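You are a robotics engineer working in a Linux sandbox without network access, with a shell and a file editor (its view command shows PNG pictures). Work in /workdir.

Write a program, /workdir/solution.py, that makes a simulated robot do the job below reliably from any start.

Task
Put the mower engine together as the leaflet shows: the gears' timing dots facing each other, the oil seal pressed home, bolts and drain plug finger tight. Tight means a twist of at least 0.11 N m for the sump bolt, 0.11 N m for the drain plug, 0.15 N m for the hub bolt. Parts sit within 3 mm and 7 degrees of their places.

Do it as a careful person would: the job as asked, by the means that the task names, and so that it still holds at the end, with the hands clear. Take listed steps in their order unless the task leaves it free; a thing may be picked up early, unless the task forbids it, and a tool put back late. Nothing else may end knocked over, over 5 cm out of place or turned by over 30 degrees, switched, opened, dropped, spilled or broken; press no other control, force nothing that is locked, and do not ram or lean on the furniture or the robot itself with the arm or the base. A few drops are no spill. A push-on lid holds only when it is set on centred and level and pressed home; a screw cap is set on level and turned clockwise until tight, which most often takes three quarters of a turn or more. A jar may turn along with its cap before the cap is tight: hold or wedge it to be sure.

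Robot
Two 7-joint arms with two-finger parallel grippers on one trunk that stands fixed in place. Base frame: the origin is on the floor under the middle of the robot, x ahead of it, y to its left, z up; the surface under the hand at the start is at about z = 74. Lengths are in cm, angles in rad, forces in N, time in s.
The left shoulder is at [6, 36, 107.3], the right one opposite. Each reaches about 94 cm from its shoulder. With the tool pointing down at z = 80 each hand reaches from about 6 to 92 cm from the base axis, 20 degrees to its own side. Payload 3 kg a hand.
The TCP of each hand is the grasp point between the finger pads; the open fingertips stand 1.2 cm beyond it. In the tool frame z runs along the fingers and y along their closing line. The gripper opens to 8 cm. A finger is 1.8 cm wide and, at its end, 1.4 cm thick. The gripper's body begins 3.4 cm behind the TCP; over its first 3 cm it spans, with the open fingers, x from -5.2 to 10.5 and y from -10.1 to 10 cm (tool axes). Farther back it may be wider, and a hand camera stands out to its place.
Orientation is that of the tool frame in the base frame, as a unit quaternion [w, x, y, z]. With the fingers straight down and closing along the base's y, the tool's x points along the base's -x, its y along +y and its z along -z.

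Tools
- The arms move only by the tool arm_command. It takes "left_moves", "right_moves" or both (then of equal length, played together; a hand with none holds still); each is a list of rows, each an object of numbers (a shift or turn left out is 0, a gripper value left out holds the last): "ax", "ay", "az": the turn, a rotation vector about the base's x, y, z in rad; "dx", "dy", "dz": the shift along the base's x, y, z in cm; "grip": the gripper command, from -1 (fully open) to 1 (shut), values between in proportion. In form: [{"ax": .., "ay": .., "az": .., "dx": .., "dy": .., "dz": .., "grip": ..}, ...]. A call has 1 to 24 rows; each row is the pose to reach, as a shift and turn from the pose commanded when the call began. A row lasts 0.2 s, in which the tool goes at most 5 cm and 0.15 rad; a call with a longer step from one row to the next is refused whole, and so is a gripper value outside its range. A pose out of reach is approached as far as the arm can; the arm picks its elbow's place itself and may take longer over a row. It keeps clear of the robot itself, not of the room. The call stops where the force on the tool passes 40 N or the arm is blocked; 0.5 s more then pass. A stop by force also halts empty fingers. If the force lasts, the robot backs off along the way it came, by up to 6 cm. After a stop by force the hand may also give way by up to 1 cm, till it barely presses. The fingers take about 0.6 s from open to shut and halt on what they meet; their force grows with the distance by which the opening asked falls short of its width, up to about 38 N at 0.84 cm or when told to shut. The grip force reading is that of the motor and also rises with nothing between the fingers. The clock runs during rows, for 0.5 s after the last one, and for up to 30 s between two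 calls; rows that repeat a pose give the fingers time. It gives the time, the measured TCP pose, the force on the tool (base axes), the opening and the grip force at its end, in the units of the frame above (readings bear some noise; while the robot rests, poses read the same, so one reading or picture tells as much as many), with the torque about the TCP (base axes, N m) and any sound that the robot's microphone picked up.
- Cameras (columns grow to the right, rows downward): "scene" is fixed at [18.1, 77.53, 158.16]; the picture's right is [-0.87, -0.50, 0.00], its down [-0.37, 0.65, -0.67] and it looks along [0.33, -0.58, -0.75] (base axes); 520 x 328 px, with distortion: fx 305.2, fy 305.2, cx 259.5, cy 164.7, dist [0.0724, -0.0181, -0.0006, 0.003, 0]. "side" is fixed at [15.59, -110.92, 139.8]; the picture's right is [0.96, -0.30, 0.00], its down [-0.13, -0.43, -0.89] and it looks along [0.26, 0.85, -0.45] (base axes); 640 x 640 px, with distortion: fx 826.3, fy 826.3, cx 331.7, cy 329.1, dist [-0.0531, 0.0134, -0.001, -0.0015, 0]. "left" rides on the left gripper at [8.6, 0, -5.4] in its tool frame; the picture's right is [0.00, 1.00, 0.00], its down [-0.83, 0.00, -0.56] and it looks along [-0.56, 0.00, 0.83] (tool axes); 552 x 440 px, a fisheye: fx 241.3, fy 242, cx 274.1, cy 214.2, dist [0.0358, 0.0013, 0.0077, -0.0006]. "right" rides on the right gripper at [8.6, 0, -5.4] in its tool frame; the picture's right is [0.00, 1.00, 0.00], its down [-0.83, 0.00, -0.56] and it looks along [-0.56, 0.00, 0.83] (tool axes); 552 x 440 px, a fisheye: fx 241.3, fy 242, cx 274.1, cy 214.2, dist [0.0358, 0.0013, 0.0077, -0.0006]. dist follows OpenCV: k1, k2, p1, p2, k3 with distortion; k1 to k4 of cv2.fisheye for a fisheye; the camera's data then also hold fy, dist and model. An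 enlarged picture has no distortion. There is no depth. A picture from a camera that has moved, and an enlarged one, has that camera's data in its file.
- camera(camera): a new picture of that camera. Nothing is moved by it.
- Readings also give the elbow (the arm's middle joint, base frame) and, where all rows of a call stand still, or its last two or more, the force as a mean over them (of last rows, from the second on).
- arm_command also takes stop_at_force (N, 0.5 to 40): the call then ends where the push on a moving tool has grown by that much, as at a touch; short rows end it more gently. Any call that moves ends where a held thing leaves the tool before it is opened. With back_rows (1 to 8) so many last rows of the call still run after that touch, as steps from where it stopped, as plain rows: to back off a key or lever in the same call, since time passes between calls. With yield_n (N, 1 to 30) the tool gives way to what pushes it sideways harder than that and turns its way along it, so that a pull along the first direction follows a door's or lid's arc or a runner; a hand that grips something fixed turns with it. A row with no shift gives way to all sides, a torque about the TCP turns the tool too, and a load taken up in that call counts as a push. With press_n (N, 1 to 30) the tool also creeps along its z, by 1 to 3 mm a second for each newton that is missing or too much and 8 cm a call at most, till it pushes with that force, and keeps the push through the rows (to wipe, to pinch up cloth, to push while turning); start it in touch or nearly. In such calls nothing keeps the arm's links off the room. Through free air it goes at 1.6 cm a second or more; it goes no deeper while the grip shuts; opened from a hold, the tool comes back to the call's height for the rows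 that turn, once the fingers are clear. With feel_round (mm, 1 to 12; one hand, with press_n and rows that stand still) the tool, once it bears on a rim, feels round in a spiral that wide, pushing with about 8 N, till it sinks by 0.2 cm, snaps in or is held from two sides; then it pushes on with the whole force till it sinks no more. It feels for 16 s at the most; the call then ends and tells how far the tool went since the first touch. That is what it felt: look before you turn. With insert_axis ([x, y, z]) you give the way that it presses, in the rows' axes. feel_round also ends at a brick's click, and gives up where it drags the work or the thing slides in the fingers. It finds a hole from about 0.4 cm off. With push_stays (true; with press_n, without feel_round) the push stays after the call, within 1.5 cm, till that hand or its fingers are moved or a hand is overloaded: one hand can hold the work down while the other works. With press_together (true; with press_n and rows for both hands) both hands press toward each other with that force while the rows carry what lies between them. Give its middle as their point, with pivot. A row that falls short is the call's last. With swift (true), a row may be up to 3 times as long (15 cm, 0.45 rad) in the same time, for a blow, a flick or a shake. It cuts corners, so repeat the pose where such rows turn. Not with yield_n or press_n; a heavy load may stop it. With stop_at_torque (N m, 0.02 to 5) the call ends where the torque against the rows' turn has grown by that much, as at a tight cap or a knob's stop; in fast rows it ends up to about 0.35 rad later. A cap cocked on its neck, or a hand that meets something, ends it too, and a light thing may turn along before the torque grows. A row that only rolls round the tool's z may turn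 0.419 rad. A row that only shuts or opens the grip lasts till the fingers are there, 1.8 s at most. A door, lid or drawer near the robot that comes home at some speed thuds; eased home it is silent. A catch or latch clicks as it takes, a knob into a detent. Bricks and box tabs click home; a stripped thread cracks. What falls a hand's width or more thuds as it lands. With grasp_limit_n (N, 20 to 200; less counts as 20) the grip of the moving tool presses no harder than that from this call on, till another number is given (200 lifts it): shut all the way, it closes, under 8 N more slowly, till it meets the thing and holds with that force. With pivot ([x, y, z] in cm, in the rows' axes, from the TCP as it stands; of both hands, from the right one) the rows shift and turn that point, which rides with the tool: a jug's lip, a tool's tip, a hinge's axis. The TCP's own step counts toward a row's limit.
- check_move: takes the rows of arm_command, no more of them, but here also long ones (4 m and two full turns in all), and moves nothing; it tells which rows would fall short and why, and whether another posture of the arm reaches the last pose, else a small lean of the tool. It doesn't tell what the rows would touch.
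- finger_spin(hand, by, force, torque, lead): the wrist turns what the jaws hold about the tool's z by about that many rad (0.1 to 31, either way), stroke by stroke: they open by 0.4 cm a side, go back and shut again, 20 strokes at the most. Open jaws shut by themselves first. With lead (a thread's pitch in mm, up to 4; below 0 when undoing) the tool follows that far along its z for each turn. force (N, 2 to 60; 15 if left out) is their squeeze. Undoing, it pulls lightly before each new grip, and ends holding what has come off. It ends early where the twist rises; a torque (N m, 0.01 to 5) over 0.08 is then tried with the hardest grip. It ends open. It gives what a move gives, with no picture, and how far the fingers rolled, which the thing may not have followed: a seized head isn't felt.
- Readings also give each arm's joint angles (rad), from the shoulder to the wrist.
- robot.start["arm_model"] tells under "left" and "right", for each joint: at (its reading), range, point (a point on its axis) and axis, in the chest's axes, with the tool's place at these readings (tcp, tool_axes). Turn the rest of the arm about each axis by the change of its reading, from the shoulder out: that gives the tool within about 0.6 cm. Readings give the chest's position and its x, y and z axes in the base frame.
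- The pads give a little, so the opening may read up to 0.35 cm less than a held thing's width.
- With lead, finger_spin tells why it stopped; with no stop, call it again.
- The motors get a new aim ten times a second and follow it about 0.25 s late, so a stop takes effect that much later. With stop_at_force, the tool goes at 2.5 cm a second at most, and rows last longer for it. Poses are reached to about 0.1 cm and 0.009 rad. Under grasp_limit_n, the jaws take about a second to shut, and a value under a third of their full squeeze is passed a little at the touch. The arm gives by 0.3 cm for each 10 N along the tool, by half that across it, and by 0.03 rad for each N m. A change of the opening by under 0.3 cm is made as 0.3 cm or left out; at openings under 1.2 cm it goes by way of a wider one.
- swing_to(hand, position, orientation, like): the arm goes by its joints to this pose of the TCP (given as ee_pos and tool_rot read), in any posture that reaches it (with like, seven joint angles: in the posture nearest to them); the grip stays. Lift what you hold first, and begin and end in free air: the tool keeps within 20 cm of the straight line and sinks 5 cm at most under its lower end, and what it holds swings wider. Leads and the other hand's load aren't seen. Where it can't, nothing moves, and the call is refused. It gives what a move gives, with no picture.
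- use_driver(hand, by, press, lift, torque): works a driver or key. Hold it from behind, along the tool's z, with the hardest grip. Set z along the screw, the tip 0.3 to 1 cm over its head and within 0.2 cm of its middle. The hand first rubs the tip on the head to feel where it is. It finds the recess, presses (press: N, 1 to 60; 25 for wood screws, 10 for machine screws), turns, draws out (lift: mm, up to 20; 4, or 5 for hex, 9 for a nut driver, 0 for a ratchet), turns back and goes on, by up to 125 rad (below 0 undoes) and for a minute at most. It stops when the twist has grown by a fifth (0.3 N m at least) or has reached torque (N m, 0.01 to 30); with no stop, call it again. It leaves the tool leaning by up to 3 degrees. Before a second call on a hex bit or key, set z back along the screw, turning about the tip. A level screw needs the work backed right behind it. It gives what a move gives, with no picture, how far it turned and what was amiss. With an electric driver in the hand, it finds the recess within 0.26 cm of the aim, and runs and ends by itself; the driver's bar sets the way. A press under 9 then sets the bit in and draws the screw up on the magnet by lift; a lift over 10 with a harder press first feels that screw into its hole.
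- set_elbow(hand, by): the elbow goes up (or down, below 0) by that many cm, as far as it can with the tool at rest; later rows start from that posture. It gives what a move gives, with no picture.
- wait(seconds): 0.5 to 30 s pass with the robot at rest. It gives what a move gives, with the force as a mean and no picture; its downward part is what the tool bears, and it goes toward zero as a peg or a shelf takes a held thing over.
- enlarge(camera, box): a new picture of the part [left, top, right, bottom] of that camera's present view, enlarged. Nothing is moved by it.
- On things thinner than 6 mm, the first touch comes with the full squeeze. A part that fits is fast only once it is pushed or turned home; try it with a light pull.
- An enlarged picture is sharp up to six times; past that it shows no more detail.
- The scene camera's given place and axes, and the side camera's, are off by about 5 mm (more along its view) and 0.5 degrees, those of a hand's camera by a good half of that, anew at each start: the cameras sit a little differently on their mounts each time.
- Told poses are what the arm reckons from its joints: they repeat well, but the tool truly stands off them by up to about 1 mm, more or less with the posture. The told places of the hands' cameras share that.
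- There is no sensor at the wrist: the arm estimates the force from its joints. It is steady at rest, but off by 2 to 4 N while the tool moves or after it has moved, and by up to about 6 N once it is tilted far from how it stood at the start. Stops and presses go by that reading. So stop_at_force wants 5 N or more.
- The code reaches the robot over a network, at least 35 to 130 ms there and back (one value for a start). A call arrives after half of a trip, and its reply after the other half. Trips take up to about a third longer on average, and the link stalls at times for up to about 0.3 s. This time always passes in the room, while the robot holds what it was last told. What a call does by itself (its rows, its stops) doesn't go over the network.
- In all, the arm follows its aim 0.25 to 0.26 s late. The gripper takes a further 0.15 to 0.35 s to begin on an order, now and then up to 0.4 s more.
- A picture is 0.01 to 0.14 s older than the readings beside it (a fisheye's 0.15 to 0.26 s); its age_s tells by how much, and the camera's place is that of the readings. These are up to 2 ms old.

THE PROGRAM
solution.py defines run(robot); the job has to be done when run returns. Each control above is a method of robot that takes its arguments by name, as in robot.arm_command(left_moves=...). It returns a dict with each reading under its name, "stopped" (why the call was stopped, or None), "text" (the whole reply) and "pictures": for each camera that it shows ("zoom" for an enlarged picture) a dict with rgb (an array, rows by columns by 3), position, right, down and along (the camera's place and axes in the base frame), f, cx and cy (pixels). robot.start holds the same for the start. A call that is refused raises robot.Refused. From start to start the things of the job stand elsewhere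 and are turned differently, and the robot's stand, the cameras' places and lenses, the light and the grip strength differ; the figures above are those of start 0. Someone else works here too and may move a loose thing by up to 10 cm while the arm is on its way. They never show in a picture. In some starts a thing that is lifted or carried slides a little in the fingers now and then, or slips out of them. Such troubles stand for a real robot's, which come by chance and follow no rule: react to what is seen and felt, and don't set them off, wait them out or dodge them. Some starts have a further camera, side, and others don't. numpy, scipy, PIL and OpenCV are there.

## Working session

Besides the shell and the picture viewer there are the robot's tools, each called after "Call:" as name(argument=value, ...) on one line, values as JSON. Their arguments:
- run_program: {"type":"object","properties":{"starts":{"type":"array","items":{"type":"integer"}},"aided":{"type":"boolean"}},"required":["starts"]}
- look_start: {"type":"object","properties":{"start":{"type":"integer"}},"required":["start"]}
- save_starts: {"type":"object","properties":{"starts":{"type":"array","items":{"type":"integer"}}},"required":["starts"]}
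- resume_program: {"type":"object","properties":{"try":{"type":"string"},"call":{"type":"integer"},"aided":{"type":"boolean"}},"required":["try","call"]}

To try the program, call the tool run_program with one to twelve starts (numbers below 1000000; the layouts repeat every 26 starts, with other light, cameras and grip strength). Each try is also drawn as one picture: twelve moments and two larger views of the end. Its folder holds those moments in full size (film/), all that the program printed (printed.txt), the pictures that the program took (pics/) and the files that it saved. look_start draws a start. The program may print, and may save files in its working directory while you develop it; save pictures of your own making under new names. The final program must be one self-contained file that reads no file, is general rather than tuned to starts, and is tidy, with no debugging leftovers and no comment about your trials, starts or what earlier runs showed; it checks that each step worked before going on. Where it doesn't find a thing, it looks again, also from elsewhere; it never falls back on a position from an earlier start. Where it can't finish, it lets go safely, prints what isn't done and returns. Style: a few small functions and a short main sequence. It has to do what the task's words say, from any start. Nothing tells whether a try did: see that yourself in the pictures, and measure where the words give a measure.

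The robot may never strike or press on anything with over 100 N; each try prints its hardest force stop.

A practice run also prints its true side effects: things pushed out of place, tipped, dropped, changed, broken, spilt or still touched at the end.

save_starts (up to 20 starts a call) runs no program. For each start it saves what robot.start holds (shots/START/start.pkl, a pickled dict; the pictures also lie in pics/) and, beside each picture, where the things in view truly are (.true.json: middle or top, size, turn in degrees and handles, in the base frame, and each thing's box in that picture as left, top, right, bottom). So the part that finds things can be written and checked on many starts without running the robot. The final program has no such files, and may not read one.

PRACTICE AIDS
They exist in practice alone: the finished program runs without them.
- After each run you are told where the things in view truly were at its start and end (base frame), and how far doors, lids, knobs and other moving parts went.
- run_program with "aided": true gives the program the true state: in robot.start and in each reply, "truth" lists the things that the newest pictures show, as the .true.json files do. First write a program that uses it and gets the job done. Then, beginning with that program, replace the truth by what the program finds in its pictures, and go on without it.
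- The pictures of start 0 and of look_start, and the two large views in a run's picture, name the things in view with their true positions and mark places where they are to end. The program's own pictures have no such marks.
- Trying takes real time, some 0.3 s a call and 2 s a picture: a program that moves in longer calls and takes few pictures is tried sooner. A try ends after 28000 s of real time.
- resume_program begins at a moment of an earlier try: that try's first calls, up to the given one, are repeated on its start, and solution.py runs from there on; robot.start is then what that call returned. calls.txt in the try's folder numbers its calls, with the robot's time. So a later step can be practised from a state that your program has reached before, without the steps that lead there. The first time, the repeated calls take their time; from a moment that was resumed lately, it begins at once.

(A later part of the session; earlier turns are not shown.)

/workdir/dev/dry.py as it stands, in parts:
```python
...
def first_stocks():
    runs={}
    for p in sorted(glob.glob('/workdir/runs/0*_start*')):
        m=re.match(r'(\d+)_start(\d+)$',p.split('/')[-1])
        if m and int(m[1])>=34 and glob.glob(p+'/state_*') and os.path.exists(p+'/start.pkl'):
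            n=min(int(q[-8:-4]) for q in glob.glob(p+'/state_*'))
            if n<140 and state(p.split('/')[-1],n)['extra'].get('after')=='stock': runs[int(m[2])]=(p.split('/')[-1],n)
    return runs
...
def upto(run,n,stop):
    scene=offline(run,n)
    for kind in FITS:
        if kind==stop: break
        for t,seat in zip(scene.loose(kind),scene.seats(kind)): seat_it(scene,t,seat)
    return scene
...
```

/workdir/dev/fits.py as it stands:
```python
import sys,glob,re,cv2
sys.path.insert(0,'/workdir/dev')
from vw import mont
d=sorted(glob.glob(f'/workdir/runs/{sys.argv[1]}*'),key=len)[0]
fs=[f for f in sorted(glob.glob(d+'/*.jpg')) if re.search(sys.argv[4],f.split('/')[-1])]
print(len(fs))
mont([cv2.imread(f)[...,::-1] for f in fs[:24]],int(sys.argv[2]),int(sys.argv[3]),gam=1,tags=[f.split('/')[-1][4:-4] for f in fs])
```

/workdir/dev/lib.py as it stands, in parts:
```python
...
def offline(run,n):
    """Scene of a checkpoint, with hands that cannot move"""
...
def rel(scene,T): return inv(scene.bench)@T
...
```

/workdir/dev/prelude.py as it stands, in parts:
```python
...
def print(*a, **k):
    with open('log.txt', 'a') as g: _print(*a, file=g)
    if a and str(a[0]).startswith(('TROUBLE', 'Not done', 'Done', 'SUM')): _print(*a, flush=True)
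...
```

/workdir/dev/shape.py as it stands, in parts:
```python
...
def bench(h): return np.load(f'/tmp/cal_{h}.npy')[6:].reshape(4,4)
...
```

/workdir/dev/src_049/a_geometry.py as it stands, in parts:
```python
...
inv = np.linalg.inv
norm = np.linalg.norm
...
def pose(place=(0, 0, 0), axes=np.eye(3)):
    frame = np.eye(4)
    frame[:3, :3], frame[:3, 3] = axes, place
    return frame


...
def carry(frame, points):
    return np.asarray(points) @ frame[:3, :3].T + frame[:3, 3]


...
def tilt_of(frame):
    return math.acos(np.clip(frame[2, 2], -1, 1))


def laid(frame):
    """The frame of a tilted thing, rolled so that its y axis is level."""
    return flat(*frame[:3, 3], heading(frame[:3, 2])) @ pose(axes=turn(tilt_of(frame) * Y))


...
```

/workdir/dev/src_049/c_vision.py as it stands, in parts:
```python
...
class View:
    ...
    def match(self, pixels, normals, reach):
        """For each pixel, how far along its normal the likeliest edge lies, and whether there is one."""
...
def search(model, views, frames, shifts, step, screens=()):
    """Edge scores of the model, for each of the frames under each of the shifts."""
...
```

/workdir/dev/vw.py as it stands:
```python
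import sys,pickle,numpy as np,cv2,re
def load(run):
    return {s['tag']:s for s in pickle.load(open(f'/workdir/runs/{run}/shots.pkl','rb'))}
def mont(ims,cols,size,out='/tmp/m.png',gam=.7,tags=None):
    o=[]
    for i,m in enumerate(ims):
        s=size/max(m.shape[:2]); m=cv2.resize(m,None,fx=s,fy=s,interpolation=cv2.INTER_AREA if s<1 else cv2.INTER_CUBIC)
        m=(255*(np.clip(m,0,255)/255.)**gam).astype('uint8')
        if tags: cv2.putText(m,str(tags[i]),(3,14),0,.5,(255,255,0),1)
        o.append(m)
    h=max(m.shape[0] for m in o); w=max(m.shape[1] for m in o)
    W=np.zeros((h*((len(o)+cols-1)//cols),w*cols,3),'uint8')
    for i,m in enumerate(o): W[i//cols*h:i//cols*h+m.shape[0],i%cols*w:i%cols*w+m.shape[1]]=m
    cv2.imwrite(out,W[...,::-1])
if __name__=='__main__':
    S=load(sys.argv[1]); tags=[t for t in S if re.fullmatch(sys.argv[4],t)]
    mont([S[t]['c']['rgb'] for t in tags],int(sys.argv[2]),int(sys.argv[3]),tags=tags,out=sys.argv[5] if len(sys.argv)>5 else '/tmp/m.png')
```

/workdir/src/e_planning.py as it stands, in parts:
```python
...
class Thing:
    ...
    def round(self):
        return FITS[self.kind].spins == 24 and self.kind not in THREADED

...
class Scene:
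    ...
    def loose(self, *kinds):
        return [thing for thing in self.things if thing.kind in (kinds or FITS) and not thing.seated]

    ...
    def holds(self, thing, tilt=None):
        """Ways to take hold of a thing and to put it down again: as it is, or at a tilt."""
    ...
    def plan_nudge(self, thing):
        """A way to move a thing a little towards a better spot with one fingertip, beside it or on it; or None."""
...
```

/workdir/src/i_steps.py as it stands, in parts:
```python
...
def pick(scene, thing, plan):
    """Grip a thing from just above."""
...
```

View /workdir/runs/049_start40/film.png

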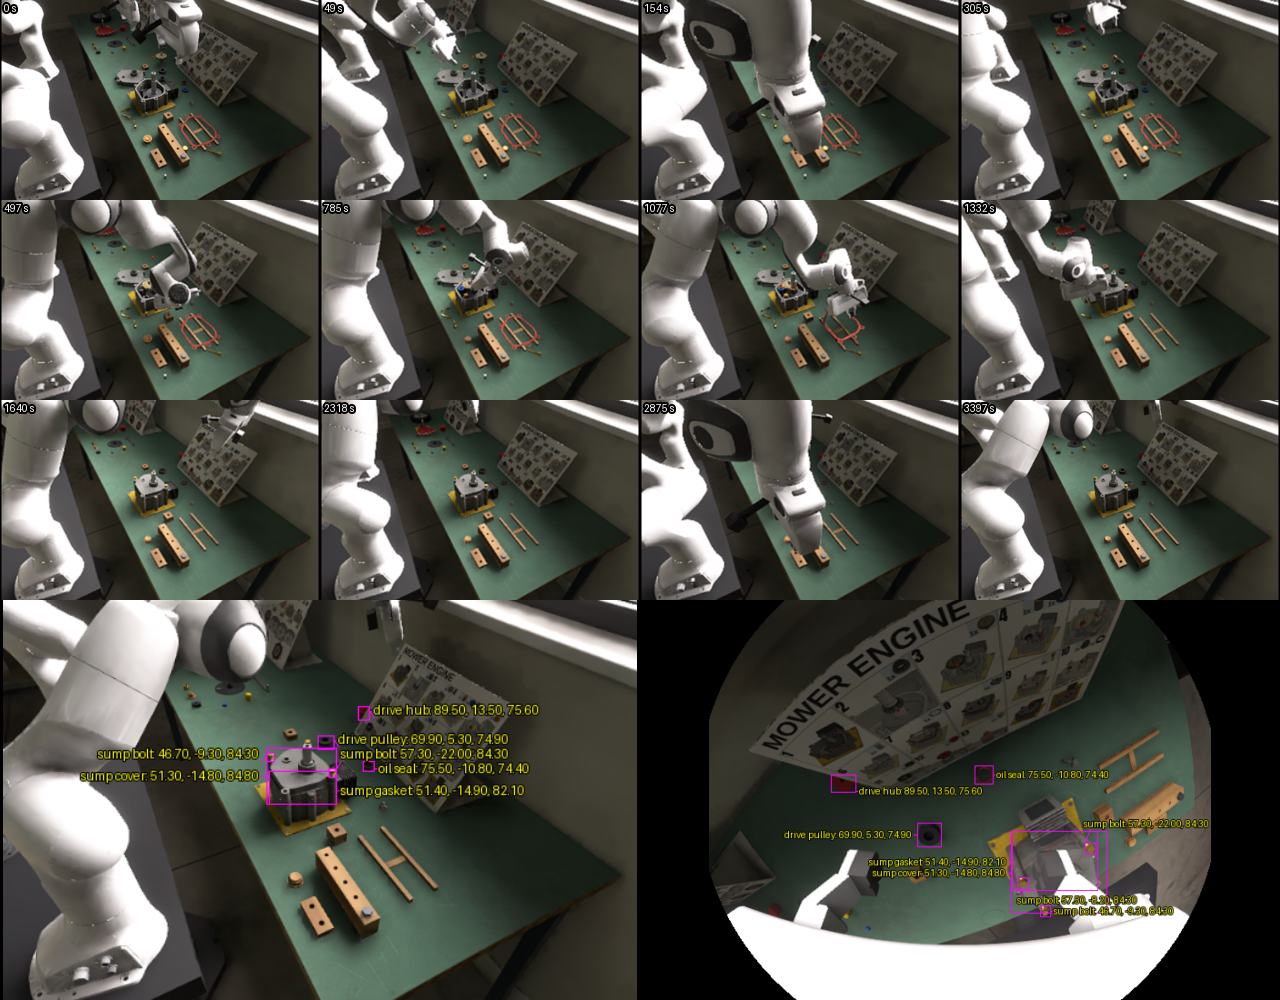

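```bash
cd /workdir && cat > dev/slips.py <<'EOF'
import glob,re,sys
import numpy as np
for p in sorted(glob.glob('/workdir/runs/0[34]*_start*/log.txt'))+sorted(glob.glob('/workdir/runs/0[5-9]*_start*/log.txt')):
    run=p.split('/')[-2]
    if int(run[:3])<int(sys.argv[1]): continue
    L=open(p).read().split('\n'); pick=None
    for i,l in enumerate(L):
        m=re.match(r'>> pick (\d+) t(\d+) (.*?)@(\[.*?\])',l)
        if m: pick=m; tp=None
        if pick and tp is None and 'grasp_limit_n' in l and ' g0.0 {' in l: tp=int(re.search(r' t(\d+)',l)[1])
        m=re.match(r'Trouble: the (.*) slipped out',l)
        if m:
            kind=m[1]; prev=L[i-1]; at=re.search(r'-> (\[.*?\])',prev); t=re.search(r' t(\d+)',prev)
            nxt=next((x for x in L[i:] if x.startswith('>> approach') and kind in x),'')
            f=re.search(r'@(\[.*?\])(/\d+)?',nxt)
            a=np.array(eval(at[1])) if at else np.zeros(3); b=np.array(eval(f[1])) if f else None
            print(f'{run[:3]}/{run[9:]:3} {kind:13} from {pick[4]:22} after {int(t[1])-tp if t and tp else -1:3}s at {a}', '->', b, (f[2] or '') if f else '', f'd={np.linalg.norm((a-b)[:2]):.1f}' if f else '')
EOF
python3 dev/slips.py 40; cat > dev/t_edge.py <<'EOF'
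from dry import *
for s,(run,n) in list(first_stocks().items())[:40:3]:
    sc=offline(run,n); b=carry(inv(sc.bench),sc.bare); print(s,sc.bench[:2,3].round(),b.min(0)[:2].round(1),b.max(0)[:2].round(1))
EOF
dev/r dev/t_edge.py
```

```text
040/12  sump bolt     from [-2.1, -14.1, 0.7]     after   1s at [ -2.52 -16.71   3.52] -> [ 14.6 -11.1   0.7]  d=18.0
043/0   gasket        from [9.7, -28.9, 1.3]      after   4s at [ 14.49 -18.74  10.99] -> None  
043/12  dowel         from [-17.6, -22.6, 1.2]    after   6s at [-5.16 -5.12 21.61] -> [-13.3  -2.8   1.2]  d=8.5
045/32  sump bolt     from [-7.6, -13.3, 0.7]     after   7s at [-14.04  -3.52  14.13] -> [-11.9  -6.8   0.7] /84 d=3.9
046/11  seal          from [-12.3, 6.8, 0.6]      after   1s at [-13.53   5.95   4.05] -> [-12.7   6.7   0.4]  d=1.1
046/38  sump bolt     from [-2.1, -14.1, 0.7]     after   2s at [ -2.38 -16.96   3.39] -> [ -2.6 -11.4   0.7] /84 d=5.6
047/13  sump bolt     from [-10.9, -26.3, 0.7]    after  11s at [  5.23 -27.05   8.41] -> [ -0.7 -25.4   0.6] /83 d=6.2
047/14  washer        from [-13.5, -21.3, 1.6]    after   3s at [-13.52 -20.94   8.16] -> [-18.1 -20.3   0.1]  d=4.6
047/14  washer        from [-18.0, -20.4, 0.1]    after  23s at [11.6  -6.13 17.19] -> [11.4 -6.3  0.1]  d=0.3
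047/15  washer        from [-13.5, -21.3, 1.4]    after   9s at [ -8.31 -16.37  11.58] -> [ -9.3 -14.8   0.8] /24 d=1.9
047/15  dowel         from [-13.3, 2.9, 1.3]      after  19s at [ -3.19 -12.86  14.44] -> [ -2.3 -13.1   0.5] /90 d=0.9
047/15  dowel         from [13.9, 64.4, 1.4]      after   2s at [13.93 64.28  5.47] -> None  
047/18  crank gear    from [4.5, 48.1, 1.1]       after   2s at [ 4.83 48.13  5.68] -> [ 4.5 48.   1. ]  d=0.4
047/18  spool         from [19.1, -3.0, 0.7]      after  18s at [13.94  1.67 16.9 ] -> [18.6 -5.5  0.8] /108 d=8.6
047/18  hub bolt      from [-1.5, -44.5, 0.9]     after  12s at [  8.61 -31.98   5.24] -> [  8.1 -32.9   0.9] /74 d=1.1
047/18  hub bolt      from [22.0, -34.2, 0.9]     after  20s at [ 11.39 -10.78  18.18] -> [ 4.5 -7.   2.3] /180 d=7.9
048/43  dowel         from [-15.7, -15.9, 1.2]    after  28s at [-1.25 12.8  12.86] -> [-14.1  -3.2   1.3]  d=20.5
048/43  sump bolt     from [2.5, -8.9, 1.0]       after   4s at [ 2.67 -9.78  8.76] -> [  2.6 -10.4   0.6] /84 d=0.6
048/43  hub bolt      from [21.4, -23.0, 0.9]     after   2s at [ 20.82 -24.99   4.07] -> [ 21.6 -22.9   0.9] /74 d=2.2
049/39  washer        from [-13.5, -21.2, 1.5]    after   4s at [-13.47 -20.95  12.45] -> [-12.  -21.6   1.3] /42 d=1.6
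049/39  gasket        from [9.8, -29.0, 1.3]      after   2s at [ 14.79 -25.69   6.36] -> [ 10.1 -29.6   1.3]  d=6.1
049/39  sump bolt     from [-17.8, -16.9, 0.6]    after  32s at [-0.72 16.73 16.16] -> [-11.1 -42.2   0.7] /83 d=59.8
049/39  sump bolt     from [19.9, -22.1, 0.7]     after   3s at [ 20.18 -21.79   7.3 ] -> [ 20.  -23.4   0.6] /83 d=1.6
049/39  hub           from [19.9, 17.1, 1.5]      after   5s at [18.09 13.88 10.1 ] -> [17.9 13.6  1.6]  d=0.3
049/40  camshaft      from [21.0, 32.1, 4.0]      after   3s at [20.98 31.94 11.99] -> [19.6 33.5  2.7] /56 d=2.1
049/40  governor gear from [19.5, 0.2, 1.1]       after  39s at [-9.61  6.47 16.37] -> [-18.4   6.9   1. ]  d=8.8
049/40  sump bolt     from [-11.9, 22.0, 0.7]     after  17s at [-15.19   5.34  19.29] -> [ 8.1 -5.7  0.4] /90 d=25.8
049/42  sump bolt     from [-17.9, -16.1, 0.6]    after   2s at [-17.47 -15.96   3.67] -> [-17.4 -17.4   0.6] /83 d=1.4
049/44  sump bolt     from [-9.3, -32.9, 0.7]     after   6s at [ -7.97 -30.96   8.69] -> [-10.  -33.8   0.6] /83 d=3.5
049/44  sump bolt     from [-9.2, -36.1, 0.7]     after   3s at [-10.13 -34.94   8.86] -> [-12.1 -43.    0.7] /84 d=8.3
049/45  crank gear    from [20.7, 30.7, 1.1]      after   9s at [19.25 30.22 10.56] -> [20.5 23.6  1.1]  d=6.7
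049/45  governor gear from [17.6, 9.1, 1.2]       after   4s at [17.64  9.05 11.28] -> [17.6  9.   1.1]  d=0.1
049/45  hub bolt      from [-5.6, -11.6, 0.9]     after  12s at [  8.12 -19.86   7.41] -> [ 10.3 -23.9   0.9] /74 d=4.6
049/59  dowel         from [-12.0, 20.1, 1.2]     after   7s at [-8.21 14.9  11.59] -> [-9.7 17.   0.5] /90 d=2.6
049/59  sump bolt     from [-12.1, 21.8, 0.7]     after   3s at [-11.89  21.44   5.94] -> [-12.   22.1   0.7] /83 d=0.7
2 [58.  8.] [-12. -42.] [36. 58.]
0 [53.  3.] [-12. -42.] [32. 58.]
1 [ 53. -17.] [-12. -42.] [34. 60.]
7 [68. -7.] [-12. -42.] [34. 60.]
29 [58. 18.] [-12. -42.] [34. 58.]
10 [ 58. -22.] [-12. -42.] [34. 60.]
30 [43. -7.] [-14. -42.] [40. 60.]
14 [ 53. -17.] [-12. -44.] [34. 60.]
17 [63. -7.] [-12. -42.] [34. 60.]
20 [58. -2.] [-12. -42.] [34. 58.]
23 [48.  8.] [-12. -42.] [38. 62.]
43 [63. -7.] [-12. -42.] [34. 60.]
41 [53. 13.] [-12. -42.] [38. 60.]
45 [63. 23.] [-12. -42.] [36. 60.]
```

```bash
cd /workdir && sed -n 1461,1492p runs/049_start59/log.txt | sed -E 's/ M\[[^]]*\]//; s/ q \[[^]]*\]//' | cut -c1-250; sed -n 1576,1590p runs/049_start59/log.txt | sed -E 's/ M\[[^]]*\]//; s/ q \[[^]]*\]//' | cut -c1-250; python3 dev/fits.py 049_start59 3 500 '1(28|29).*sumpbolt'
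```

```text
>> approach 1281 t3029 sump bolt@[8.9, 5.5, 1.0]/93 left cost 16.8 wNone o7.5 to [7.1, 8.6, 0.6]/93
   1282 t3061 arm_c l 6x[0.0, 0.0, 7.04, 0.0, 0.0, 0.0]  -> [-5.22, 12.28, 34.11] side 30 tilt 0.1 F[1.4, -0.4, 0.8] o7.99 g0.1 w11
   1283 t3063 swing l   -> [6.87, 5.0, 34.03] side 18 tilt 46.3 F[2.6, 0.1, -2.9] o7.99 g0.0 dq 0.01 w1
   1284 t3064 arm_c l 2x[0.0, 0.0, 0.0, 0.0, 0.0, 0.0] g8.0  -> [6.88, 5.04, 34.01] side 18 tilt 46.3 F[3.0, 1.2, -2.7] o7.99 g0.1 w0
   1285 t3066 arm_c l 7x[4.38, -2.42, -15.4, 0.0, 0.0, 0.0]  -> [11.3, 2.65, 18.66] side 18 tilt 46.3 F[2.4, 0.4, -2.0] o7.99 g0.0 w1
   1286 t3067 arm_c l 4x[0.0, 0.0, -1.68, 0.0, 0.0, 0.0] {'stop_at_force': 10.0} -> [11.27, 2.65, 16.96] side 18 tilt 46.3 F[2.4, 0.9, -2.4] o7.99 g0.1 w1
  fit_1287_308_sumpbolt share 0.85 at [6.307 6.23  1.175] yaw -110.8 axis [ 0.97  -0.236 -0.061] moved [0.083 0.011 0.047] turned [-2.063  0.526 -0.614]
  fit_1287_309_sumpbolt share 0.54 at [6.252 6.227 0.363] yaw -88.2 axis [ 0.963 -0.245  0.113] moved [0.017 0.01  0.004] turned [ 2.53  -0.582 -1.022]
  fit_1287_310_sumpbolt share 0.85 at [6.306 6.23  1.172] yaw -110.8 axis [ 0.97  -0.236 -0.061] moved [0.082 0.011 0.08 ] turned [-2.098  0.529 -0.614]
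  fit_1287_311_sumpbolt share 0.54 at [6.252 6.227 0.363] yaw -88.2 axis [ 0.963 -0.245  0.113] moved [0.017 0.01  0.004] turned [ 2.53  -0.582 -1.022]
   1288 t3070 arm_c l 6x[-0.09, 0.07, -3.04, 0.0, 0.0, -0.01] {'stop_at_force': 10.0} -> [11.25, 2.7, 13.91] side 18 tilt 46.3 F[3.9, 2.2, -3.7] o7.99 g0.1 w1
  fit_1289_312_sumpbolt share 0.85 at [6.279 6.22  1.122] yaw -110.0 axis [ 0.969 -0.238 -0.064] moved [-0.029 -0.01  -0.053] turned [-0.337  0.25  -0.074]
  fit_1289_313_sumpbolt share 0.56 at [6.254 6.211 0.359] yaw -89.3 axis [ 0.964 -0.242  0.113] moved [-0.065 -0.017 -0.001] turned [ 6.586 -1.606  0.405]
  fit_1289_314_sumpbolt share 0.85 at [6.277 6.22  1.12 ] yaw -110.0 axis [ 0.969 -0.238 -0.064] moved [-0.     0.02   0.025] turned [-0.565  0.317 -0.072]
  fit_1289_315_sumpbolt share 0.55 at [6.251 6.202 0.358] yaw -88.9 axis [ 0.964 -0.239  0.113] moved [-0.038  0.005 -0.001] turned [ 6.907 -1.684  0.567]
>> nudge 1289 t3070 sump bolt@[8.8, 5.6, 1.0]/94 left cost 16.8 wNone o7.5 to [7.1, 8.6, 0.6]/93
   1290 t3072 arm_c l 2x[0.0, 0.0, 0.0, 0.0, 0.0, 0.0] g7.5  -> [11.15, 2.72, 13.93] side 18 tilt 46.3 F[3.7, 1.4, -1.7] o7.5 g0.1 w1
   1291 t3075 arm_c l 18x[-0.02, -0.02, -7.97, 0.0, 0.0, -0.0] {'stop_at_force': 10.0} -> [11.28, 2.74, 9.14] side 17 tilt 46.3 F[3.7, 2.2, -3.4] o7.5 g0.6 w1 stopped in row 12 (left hand): the force on the tool changed by as much as was asked; the c
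   1292 t3077 arm_c l 9x[-0.01, -0.01, -3.18, 0.0, 0.0, -0.0] {'stop_at_force': 10.0} -> [11.12, 2.72, 7.21] side 18 tilt 46.0 F[2.7, 2.2, -2.3] o7.52 g0.9 w1 stopped in row 6 (left hand): the force on the tool changed by as much as was asked; the co
   1293 t3079 arm_c l 5x[-0.0, -0.0, -1.25, 0.0, 0.0, -0.0] {'stop_at_force': 10.0} -> [11.04, 2.71, 6.03] side 17 tilt 46.1 F[3.5, 2.5, -1.3] o7.5 g0.0 w1
   1294 t3080 arm_c l 4x[0.0, 0.0, 0.0, 0.0, 0.0, 0.0] {'press_n': 4, 'yield_n': 2, 'insert_axis': [0, 0, -1]} -> [11.11, 2.73, 5.95] side 17 tilt 46.6 F[3.5, 1.4, 4.4] o7.55 g1.9 w1
   1295 t3082 arm_c l 10x[0.84, 2.4, -0.0, 0.0, 0.0, 0.0] {'press_n': 4, 'yield_n': 10, 'insert_axis': [0, 0, -1]} -> [11.44, 4.36, 4.71] side 17 tilt 46.3 F[4.2, 1.0, -2.5] o7.5 g0.0 w1 left hand out of reach, approached as far as the arm can: row 7
   1296 t3083 arm_c l 3x[-0.1, -0.28, 0.36, 0.0, 0.0, 0.0]  -> [11.28, 4.05, 5.04] side 18 tilt 46.2 F[4.3, -0.4, -3.8] o7.5 g0.4 w1
   1297 t3087 arm_c l 12x[0.0, 0.0, 29.03, 0.0, 0.0, 0.0]  -> [11.31, 4.1, 34.13] side 18 tilt 46.2 F[3.7, 3.4, -3.4] o7.5 g0.1 w2
   1298 t3089 swing l   -> [-1.76, 10.74, 34.04] side 60 tilt 15.0 F[2.6, -0.2, -1.0] o7.5 g0.0 dq 0.03 w1
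   1299 t3090 arm_c l 5x[0.0, 0.0, -7.0, 0.0, 0.0, 0.0] g8.0  -> [-1.76, 10.77, 27.08] side 60 tilt 15.0 F[2.1, 0.5, 0.5] o7.99 g0.1 w1
   1301 t3093 arm_c l 6x[0.0, 0.0, 6.99, 0.0, 0.0, 0.0]  -> [-1.77, 10.76, 34.06] side 60 tilt 15.1 F[2.1, 0.9, -2.3] o7.99 g0.1 w1
   1302 t3095 swing l   -> [5.83, 2.62, 34.02] side -30 tilt 14.9 F[0.6, -0.2, -1.4] o7.99 g0.0 dq 0.04 w1
   1303 t3097 arm_c l 5x[4.3, -2.56, -7.0, 0.0, 0.0, 0.0] g8.0  -> [10.17, 0.07, 27.1] side -30 tilt 15.0 F[1.5, 0.3, -1.4] o7.99 g0.1 w1
EXAMINE 1304 sump bolt@[9.6, 8.0, 1.0]/94 -> sump bolt@[8.9, 5.4, 0.6]/91 score 0.61 halo 0.04 
Trouble: no hand gets at the sump bolt.
>> withdraw 1304 t3097
  fit_1398_325_sumpbolt share 0.82 at [6.288 6.234 1.136] yaw -109.8 axis [ 0.97  -0.236 -0.064] moved [0.016 0.    0.036] turned [-0.72   0.248  0.108]
  fit_1398_326_sumpbolt share 0.55 at [6.25  6.206 0.358] yaw -89.3 axis [ 0.965 -0.236  0.113] moved [-0.033 -0.025 -0.001] turned [ 6.049 -1.481  0.712]
>> nudge 1398 t3401 sump bolt@[8.8, 5.6, 1.0]/94 left cost 17.9 wNone o7.5 to [7.2, 8.5, 0.6]/93
   1399 t3403 arm_c l 2x[0.0, 0.0, 0.0, 0.0, 0.0, 0.0] g7.5  -> [11.52, 2.78, 14.56] side 21 tilt 45.3 F[1.9, 1.0, -3.0] o7.5 g0.2 w1
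   1400 t3408 arm_c l 20x[0.01, -0.03, -8.65, 0.0, 0.0, 0.0] {'stop_at_force': 10.0} -> [11.3, 2.88, 5.85] side 21 tilt 45.3 F[1.5, 0.9, -4.0] o7.5 g0.1 w2
   1401 t3409 arm_c l 4x[0.0, 0.0, 0.0, 0.0, 0.0, 0.0] {'press_n': 4, 'yield_n': 2, 'insert_axis': [0, 0, -1]} -> [11.21, 2.95, 5.19] side 21 tilt 45.2 F[3.1, 1.3, -0.5] o7.49 g0.1 w1 left hand out of reach, approached as far as the arm can: row 3 (r
   1402 t3410 arm_c l 10x[0.89, 2.28, -0.0, 0.0, 0.0, 0.0] {'press_n': 4, 'yield_n': 10, 'insert_axis': [0, 0, -1]} -> [11.34, 3.76, 4.66] side 21 tilt 45.3 F[3.7, 0.6, -1.4] o7.5 g0.1 w1 left hand out of reach, approached as far as the arm can: row 
   1403 t3411 arm_c l 3x[-0.11, -0.27, 0.36, 0.0, 0.0, 0.0]  -> [11.34, 3.47, 5.01] side 21 tilt 45.3 F[1.6, 0.6, -2.1] o7.5 g0.0 w1
   1404 t3415 arm_c l 12x[0.0, 0.0, 29.07, 0.0, 0.0, 0.0]  -> [11.35, 3.41, 34.11] side 21 tilt 45.2 F[3.0, 2.3, -2.1] o7.5 g0.0 w1
   1405 t3417 swing l   -> [-5.9, 6.9, 34.08] side 60 tilt 0.1 F[0.1, 1.2, 0.6] o7.5 g0.0 dq 0.03 w1
   1406 t3419 arm_c l 5x[0.0, 0.0, -7.0, 0.0, 0.0, 0.0] g8.0  -> [-5.81, 6.85, 27.08] side 60 tilt 0.3 F[2.0, 0.3, 1.1] o7.99 g0.0 w1
   1408 t3421 arm_c l 6x[0.0, 0.0, 6.97, 0.0, 0.0, 0.0]  -> [-5.88, 6.89, 34.04] side 60 tilt 0.3 F[0.2, 0.6, -0.8] o7.99 g0.1 w1
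   1409 t3422 swing l   -> [-5.42, -4.58, 34.05] side 30 tilt 15.0 F[1.2, 1.7, -0.7] o7.99 g0.1 dq 0.04 w1
   1410 t3424 arm_c l 5x[2.69, -2.27, -7.0, 0.0, 0.0, 0.0] g8.0  -> [-2.76, -6.83, 27.06] side 30 tilt 15.0 F[1.4, -0.6, -0.4] o7.99 g0.1 w1
EXAMINE 1411 sump bolt@[9.7, 7.9, 1.0]/94 -> sump bolt@[8.7, 5.2, 1.0]/93 score 0.65 halo 0.07 
10
```

```bash
cd /workdir && ls runs/049_start59/pics | tail -60 | head -40; ls runs/049_start59/ | head -40 | tr '\n' ' '; python3 - <<'EOF'
import glob,json
# all starts: sump/hub bolts and other parts near the case plate
for n in range(26):
    T={}
    for f in glob.glob(f'/workdir/shots/{n}/pics/*.true.json'):
        d=json.load(open(f))
        for t in (d if isinstance(d,list) else d['things']): T[(t['name'],tuple(t['centre']))]=t
    g=[t for t in T.values() if 'gasket' in t['name']]
    if not g: print(n,'none'); continue
    g=g[0]['centre']; bx,by=g[0]-8.1,g[1]+26.6
    out=[]
    for t in T.values():
        x,y,z=t['centre'][0]-bx,t['centre'][1]-by,t['centre'][2]-74
        if -12<x<14 and -10<y<14.5: out.append(f"{t['name']} ({x:.1f},{y:.1f},{z:.1f})")
    print(n,round(bx),round(by),out)
EOF
```

```text
888_right.json
888_right.png
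889_zoom.json
889_zoom.png
894_right.json
894_right.png
895_zoom.json
895_zoom.png
900_zoom.json
900_zoom.png
902_zoom.json
902_zoom.png
905_zoom.json
905_zoom.png
911_zoom.json
911_zoom.png
918_zoom.json
918_zoom.png
919_left.json
919_left.png
920_zoom.json
920_zoom.png
926_left.json
926_left.png
927_zoom.json
927_zoom.png
931_zoom.json
931_zoom.png
933_zoom.json
933_zoom.png
935_zoom.json
935_zoom.png
944_zoom.json
944_zoom.png
945_left.json
945_left.png
946_zoom.json
946_zoom.png
951_left.json
951_left.png
calls.txt film film.png fit_0058_001_camshaft.jpg fit_0058_002_camshaft.jpg fit_0062_003_seal.jpg fit_0062_004_seal.jpg fit_0067_005_strainer.jpg fit_0067_006_strainer.jpg fit_0071_007_sumpbolt.jpg fit_0071_008_sumpbolt.jpg fit_0071_009_sumpbolt.jpg fit_0071_010_sumpbolt.jpg fit_0071_011_sumpbolt.jpg fit_0071_012_sumpbolt.jpg fit_0071_013_sumpbolt.jpg fit_0071_014_sumpbolt.jpg fit_0075_015_sumpbolt.jpg fit_0075_016_sumpbolt.jpg fit_0075_017_sumpbolt.jpg fit_0075_018_sumpbolt.jpg fit_0075_019_sumpbolt.jpg fit_0075_020_sumpbolt.jpg fit_0075_021_sumpbolt.jpg fit_0075_022_sumpbolt.jpg fit_0079_023_hubbolt.jpg fit_0079_024_hubbolt.jpg fit_0079_025_hubbolt.jpg fit_0079_026_hubbolt.jpg fit_0079_027_hubbolt.jpg fit_0079_028_hubbolt.jpg fit_0079_029_hubbolt.jpg fit_0079_030_hubbolt.jpg fit_0083_031_dowel.jpg fit_0083_032_dowel.jpg fit_0089_033_crankgear.jpg fit_0092_034_crankgear.jpg fit_0100_035_crankgear.jpg fit_0100_036_crankgear.jpg fit_0105_037_crankgear.jpg 0 53 3 ['governor spool (11.6,10.5,0.7)']
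1 53 -17 ['governor spool (13.7,9.6,0.7)', 'dowel pin (-11.6,4.0,1.2)']
2 58 8 ['oil seal (13.8,9.0,0.4)']
3 58 18 []
4 43 -7 ['dowel pin (-5.7,-8.3,1.8)', 'sump bolt (9.9,-9.5,0.6)']
5 48 18 ['governor spool (13.0,3.1,0.7)']
6 68 -7 ['camshaft (3.6,14.1,4.0)']
7 68 -7 ['dowel pin (-0.3,-6.8,1.8)']
8 58 -2 ['governor gear (12.8,-7.3,1.1)']
9 58 8 ['oil seal (12.2,9.0,0.4)']
10 58 -22 []
11 53 3 ['sump bolt (-10.9,9.5,1.0)']
12 63 3 []
13 none
14 none
15 none
16 none
17 none
18 none
19 none
20 none
21 none
22 none
23 none
24 none
25 none
```

View /tmp/m.png

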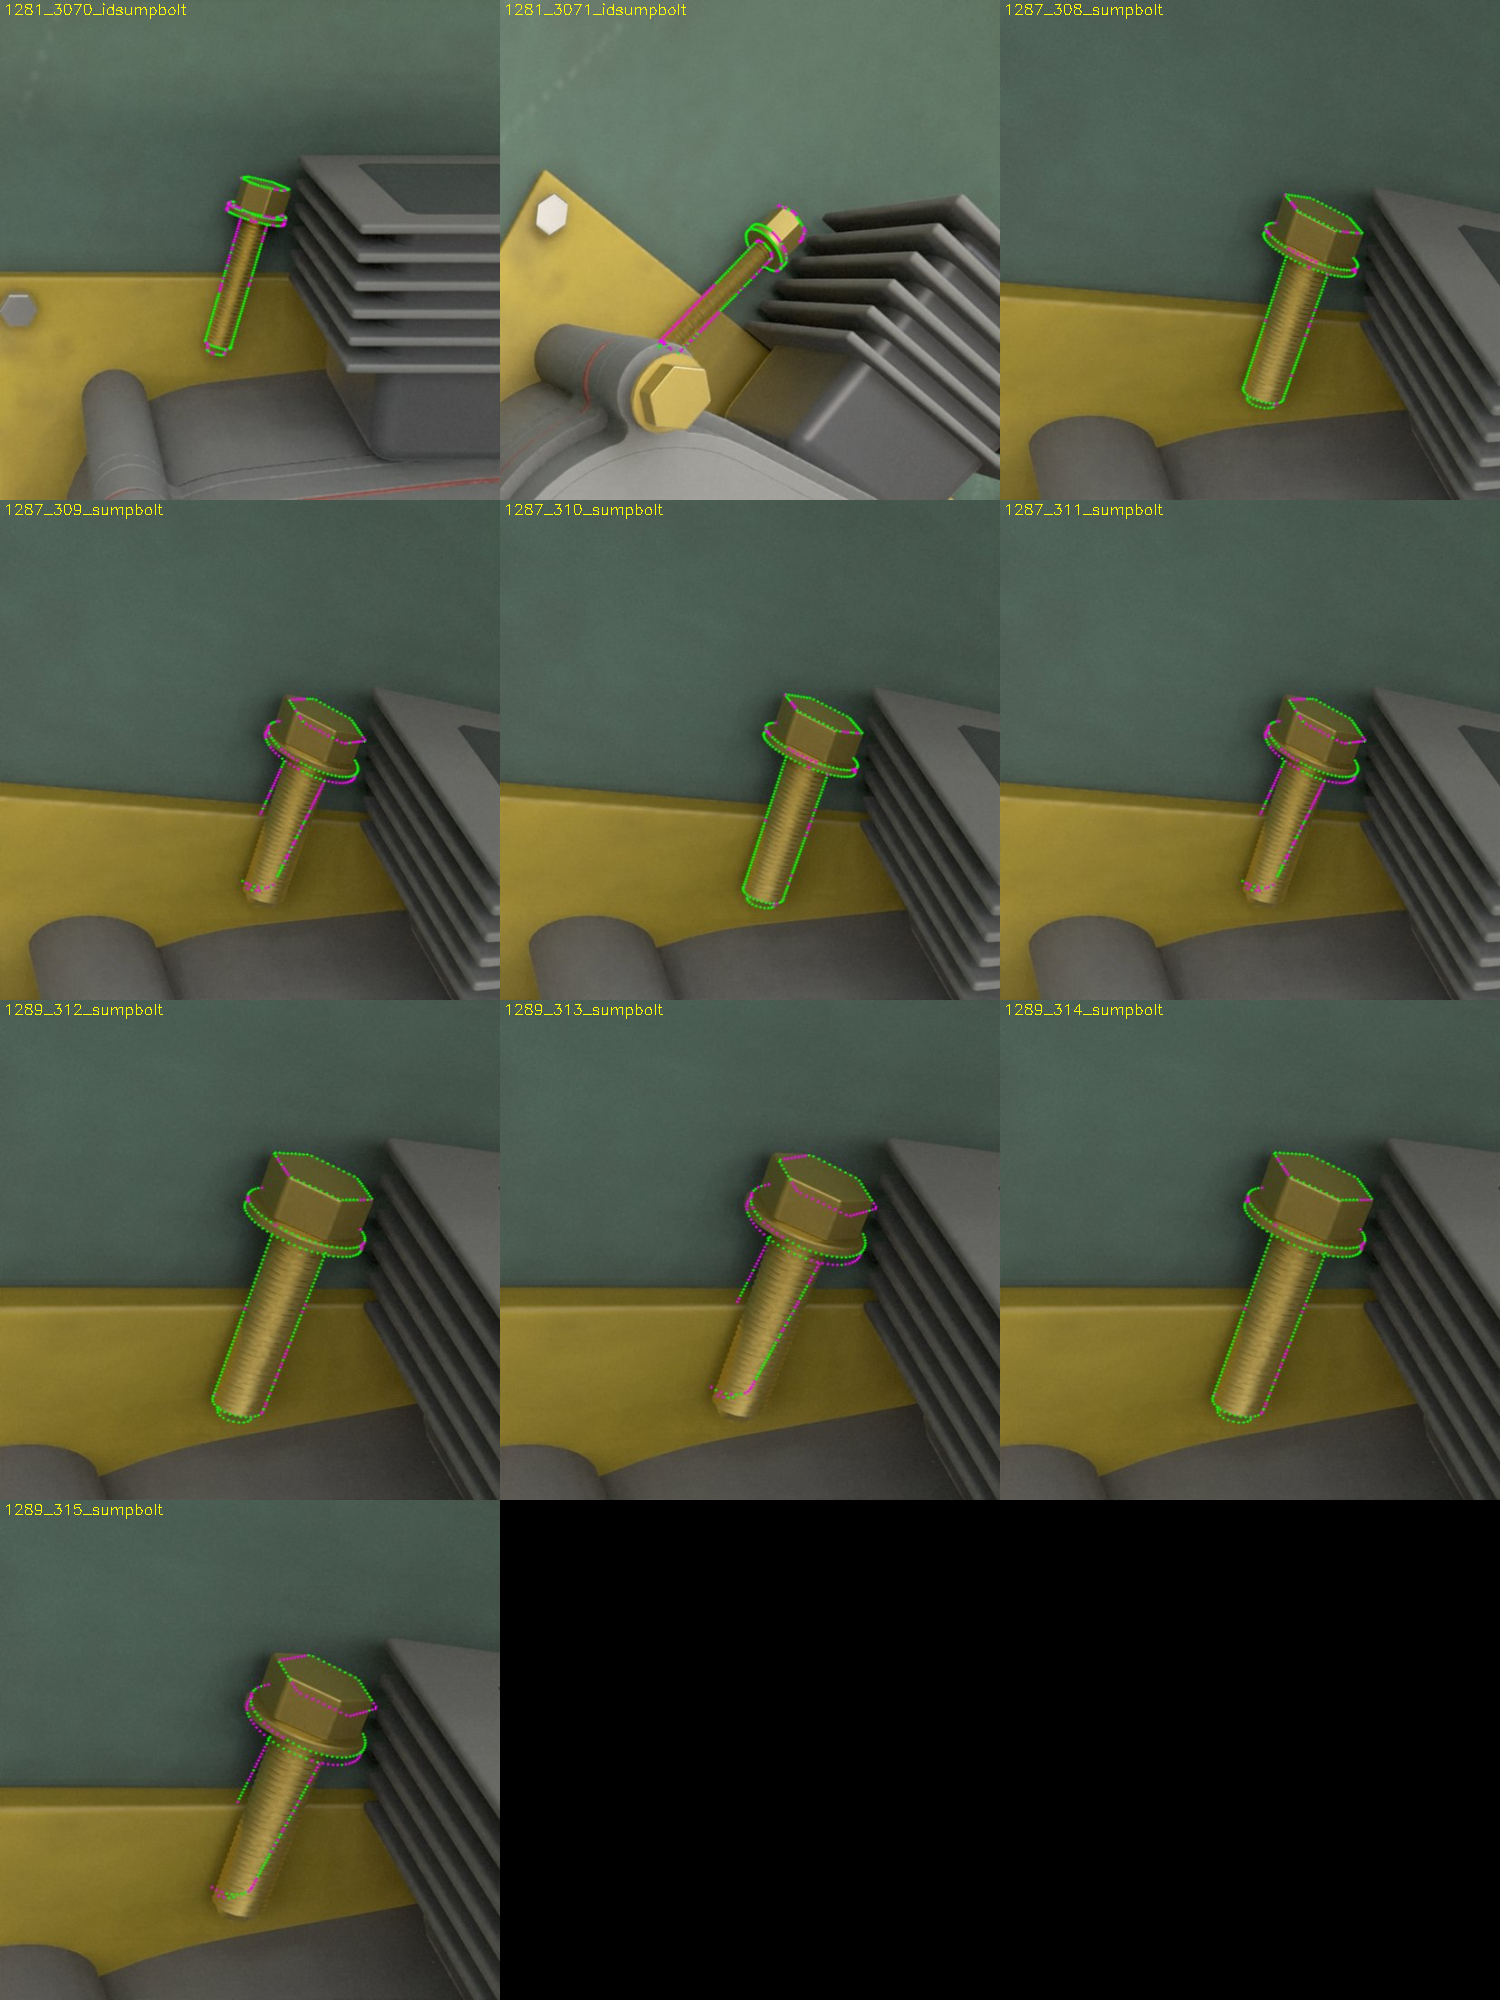

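```bash
cd /workdir && cat > dev/t_nook.py <<'EOF'
from dry import *
runs=first_stocks()
for s in [int(a) for a in sys.argv[1].split(',')]:
  for stop in ('crank gear','gasket','sump bolt'):
    scene=upto(*runs[s],stop)
    t=min(scene.loose('sump bolt'),key=lambda t:norm((t.middle-scene.bench[:3,3])[:2]-(8,0)))
    if s==59: t.frame=scene.bench@laid(pose((6.28,6.22,1.13),Rotation.align_vectors([[.969,-.238,-.064]],[[0,0,1]])[0].as_matrix()))
    t0=time.time(); h=scene.holds(t); out=[]
    for k in range(2):
        p=scene.plan_nudge(t)
        out.append(p and (round(p.cost,1),p.hand.name,p.opening,(p.seat-t.frame)[:3,3].round(1).tolist(),'tilt',round(180-np.degrees(tilt_of(t.frame@p.grasp)))))
    print(s,stop,rel(scene,t.frame)[:3,3].round(1),t.frame[:3,2].round(2),'holds',[round(p.cost,1) for p in h],out,f'{time.time()-t0:.0f}s')
EOF
(dev/r dev/t_nook.py 43 > /tmp/r1.txt 2>&1 &); dev/r dev/t_nook.py 59; sleep 3; cat /tmp/r1.txt
```

```text
59 crank gear [6.3 6.2 1.1] [ 0.97 -0.24 -0.06] holds [] [None, None] 25s
59 gasket [6.3 6.2 1.1] [ 0.97 -0.24 -0.06] holds [] [None, None] 30s
59 sump bolt [6.3 6.2 1.1] [ 0.97 -0.24 -0.06] holds [] [(np.float64(14.5), 'left', 7.5, [-0.3, 2.5, -0.5], 'tilt', 48), None] 40s
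43 crank gear [ 5.4 -6.8  1. ] [-0.99  0.02  0.11] holds [] [(np.float64(6.9), 'right', 7.5, [-0.1, -2.5, -0.5], 'tilt', 46), (np.float64(6.9), 'right', 7.5, [-0.1, -2.5, -0.5], 'tilt', 44)] 20s
43 gasket [ 5.4 -6.8  1. ] [-0.99  0.02  0.11] holds [] [(np.float64(8.1), 'right', 7.5, [-0.3, -2.6, -0.5], 'tilt', 52), (np.float64(7.4), 'right', 7.5, [-0.1, -2.5, -0.5], 'tilt', 51)] 23s
43 sump bolt [ 5.4 -6.8  1. ] [-0.99  0.02  0.11] holds [] [(np.float64(10.5), 'right', 7.5, [0.0, -2.5, -0.5], 'tilt', 51), (np.float64(10.3), 'right', 7.5, [-0.0, -2.5, -0.5], 'tilt', 51)] 31s
```

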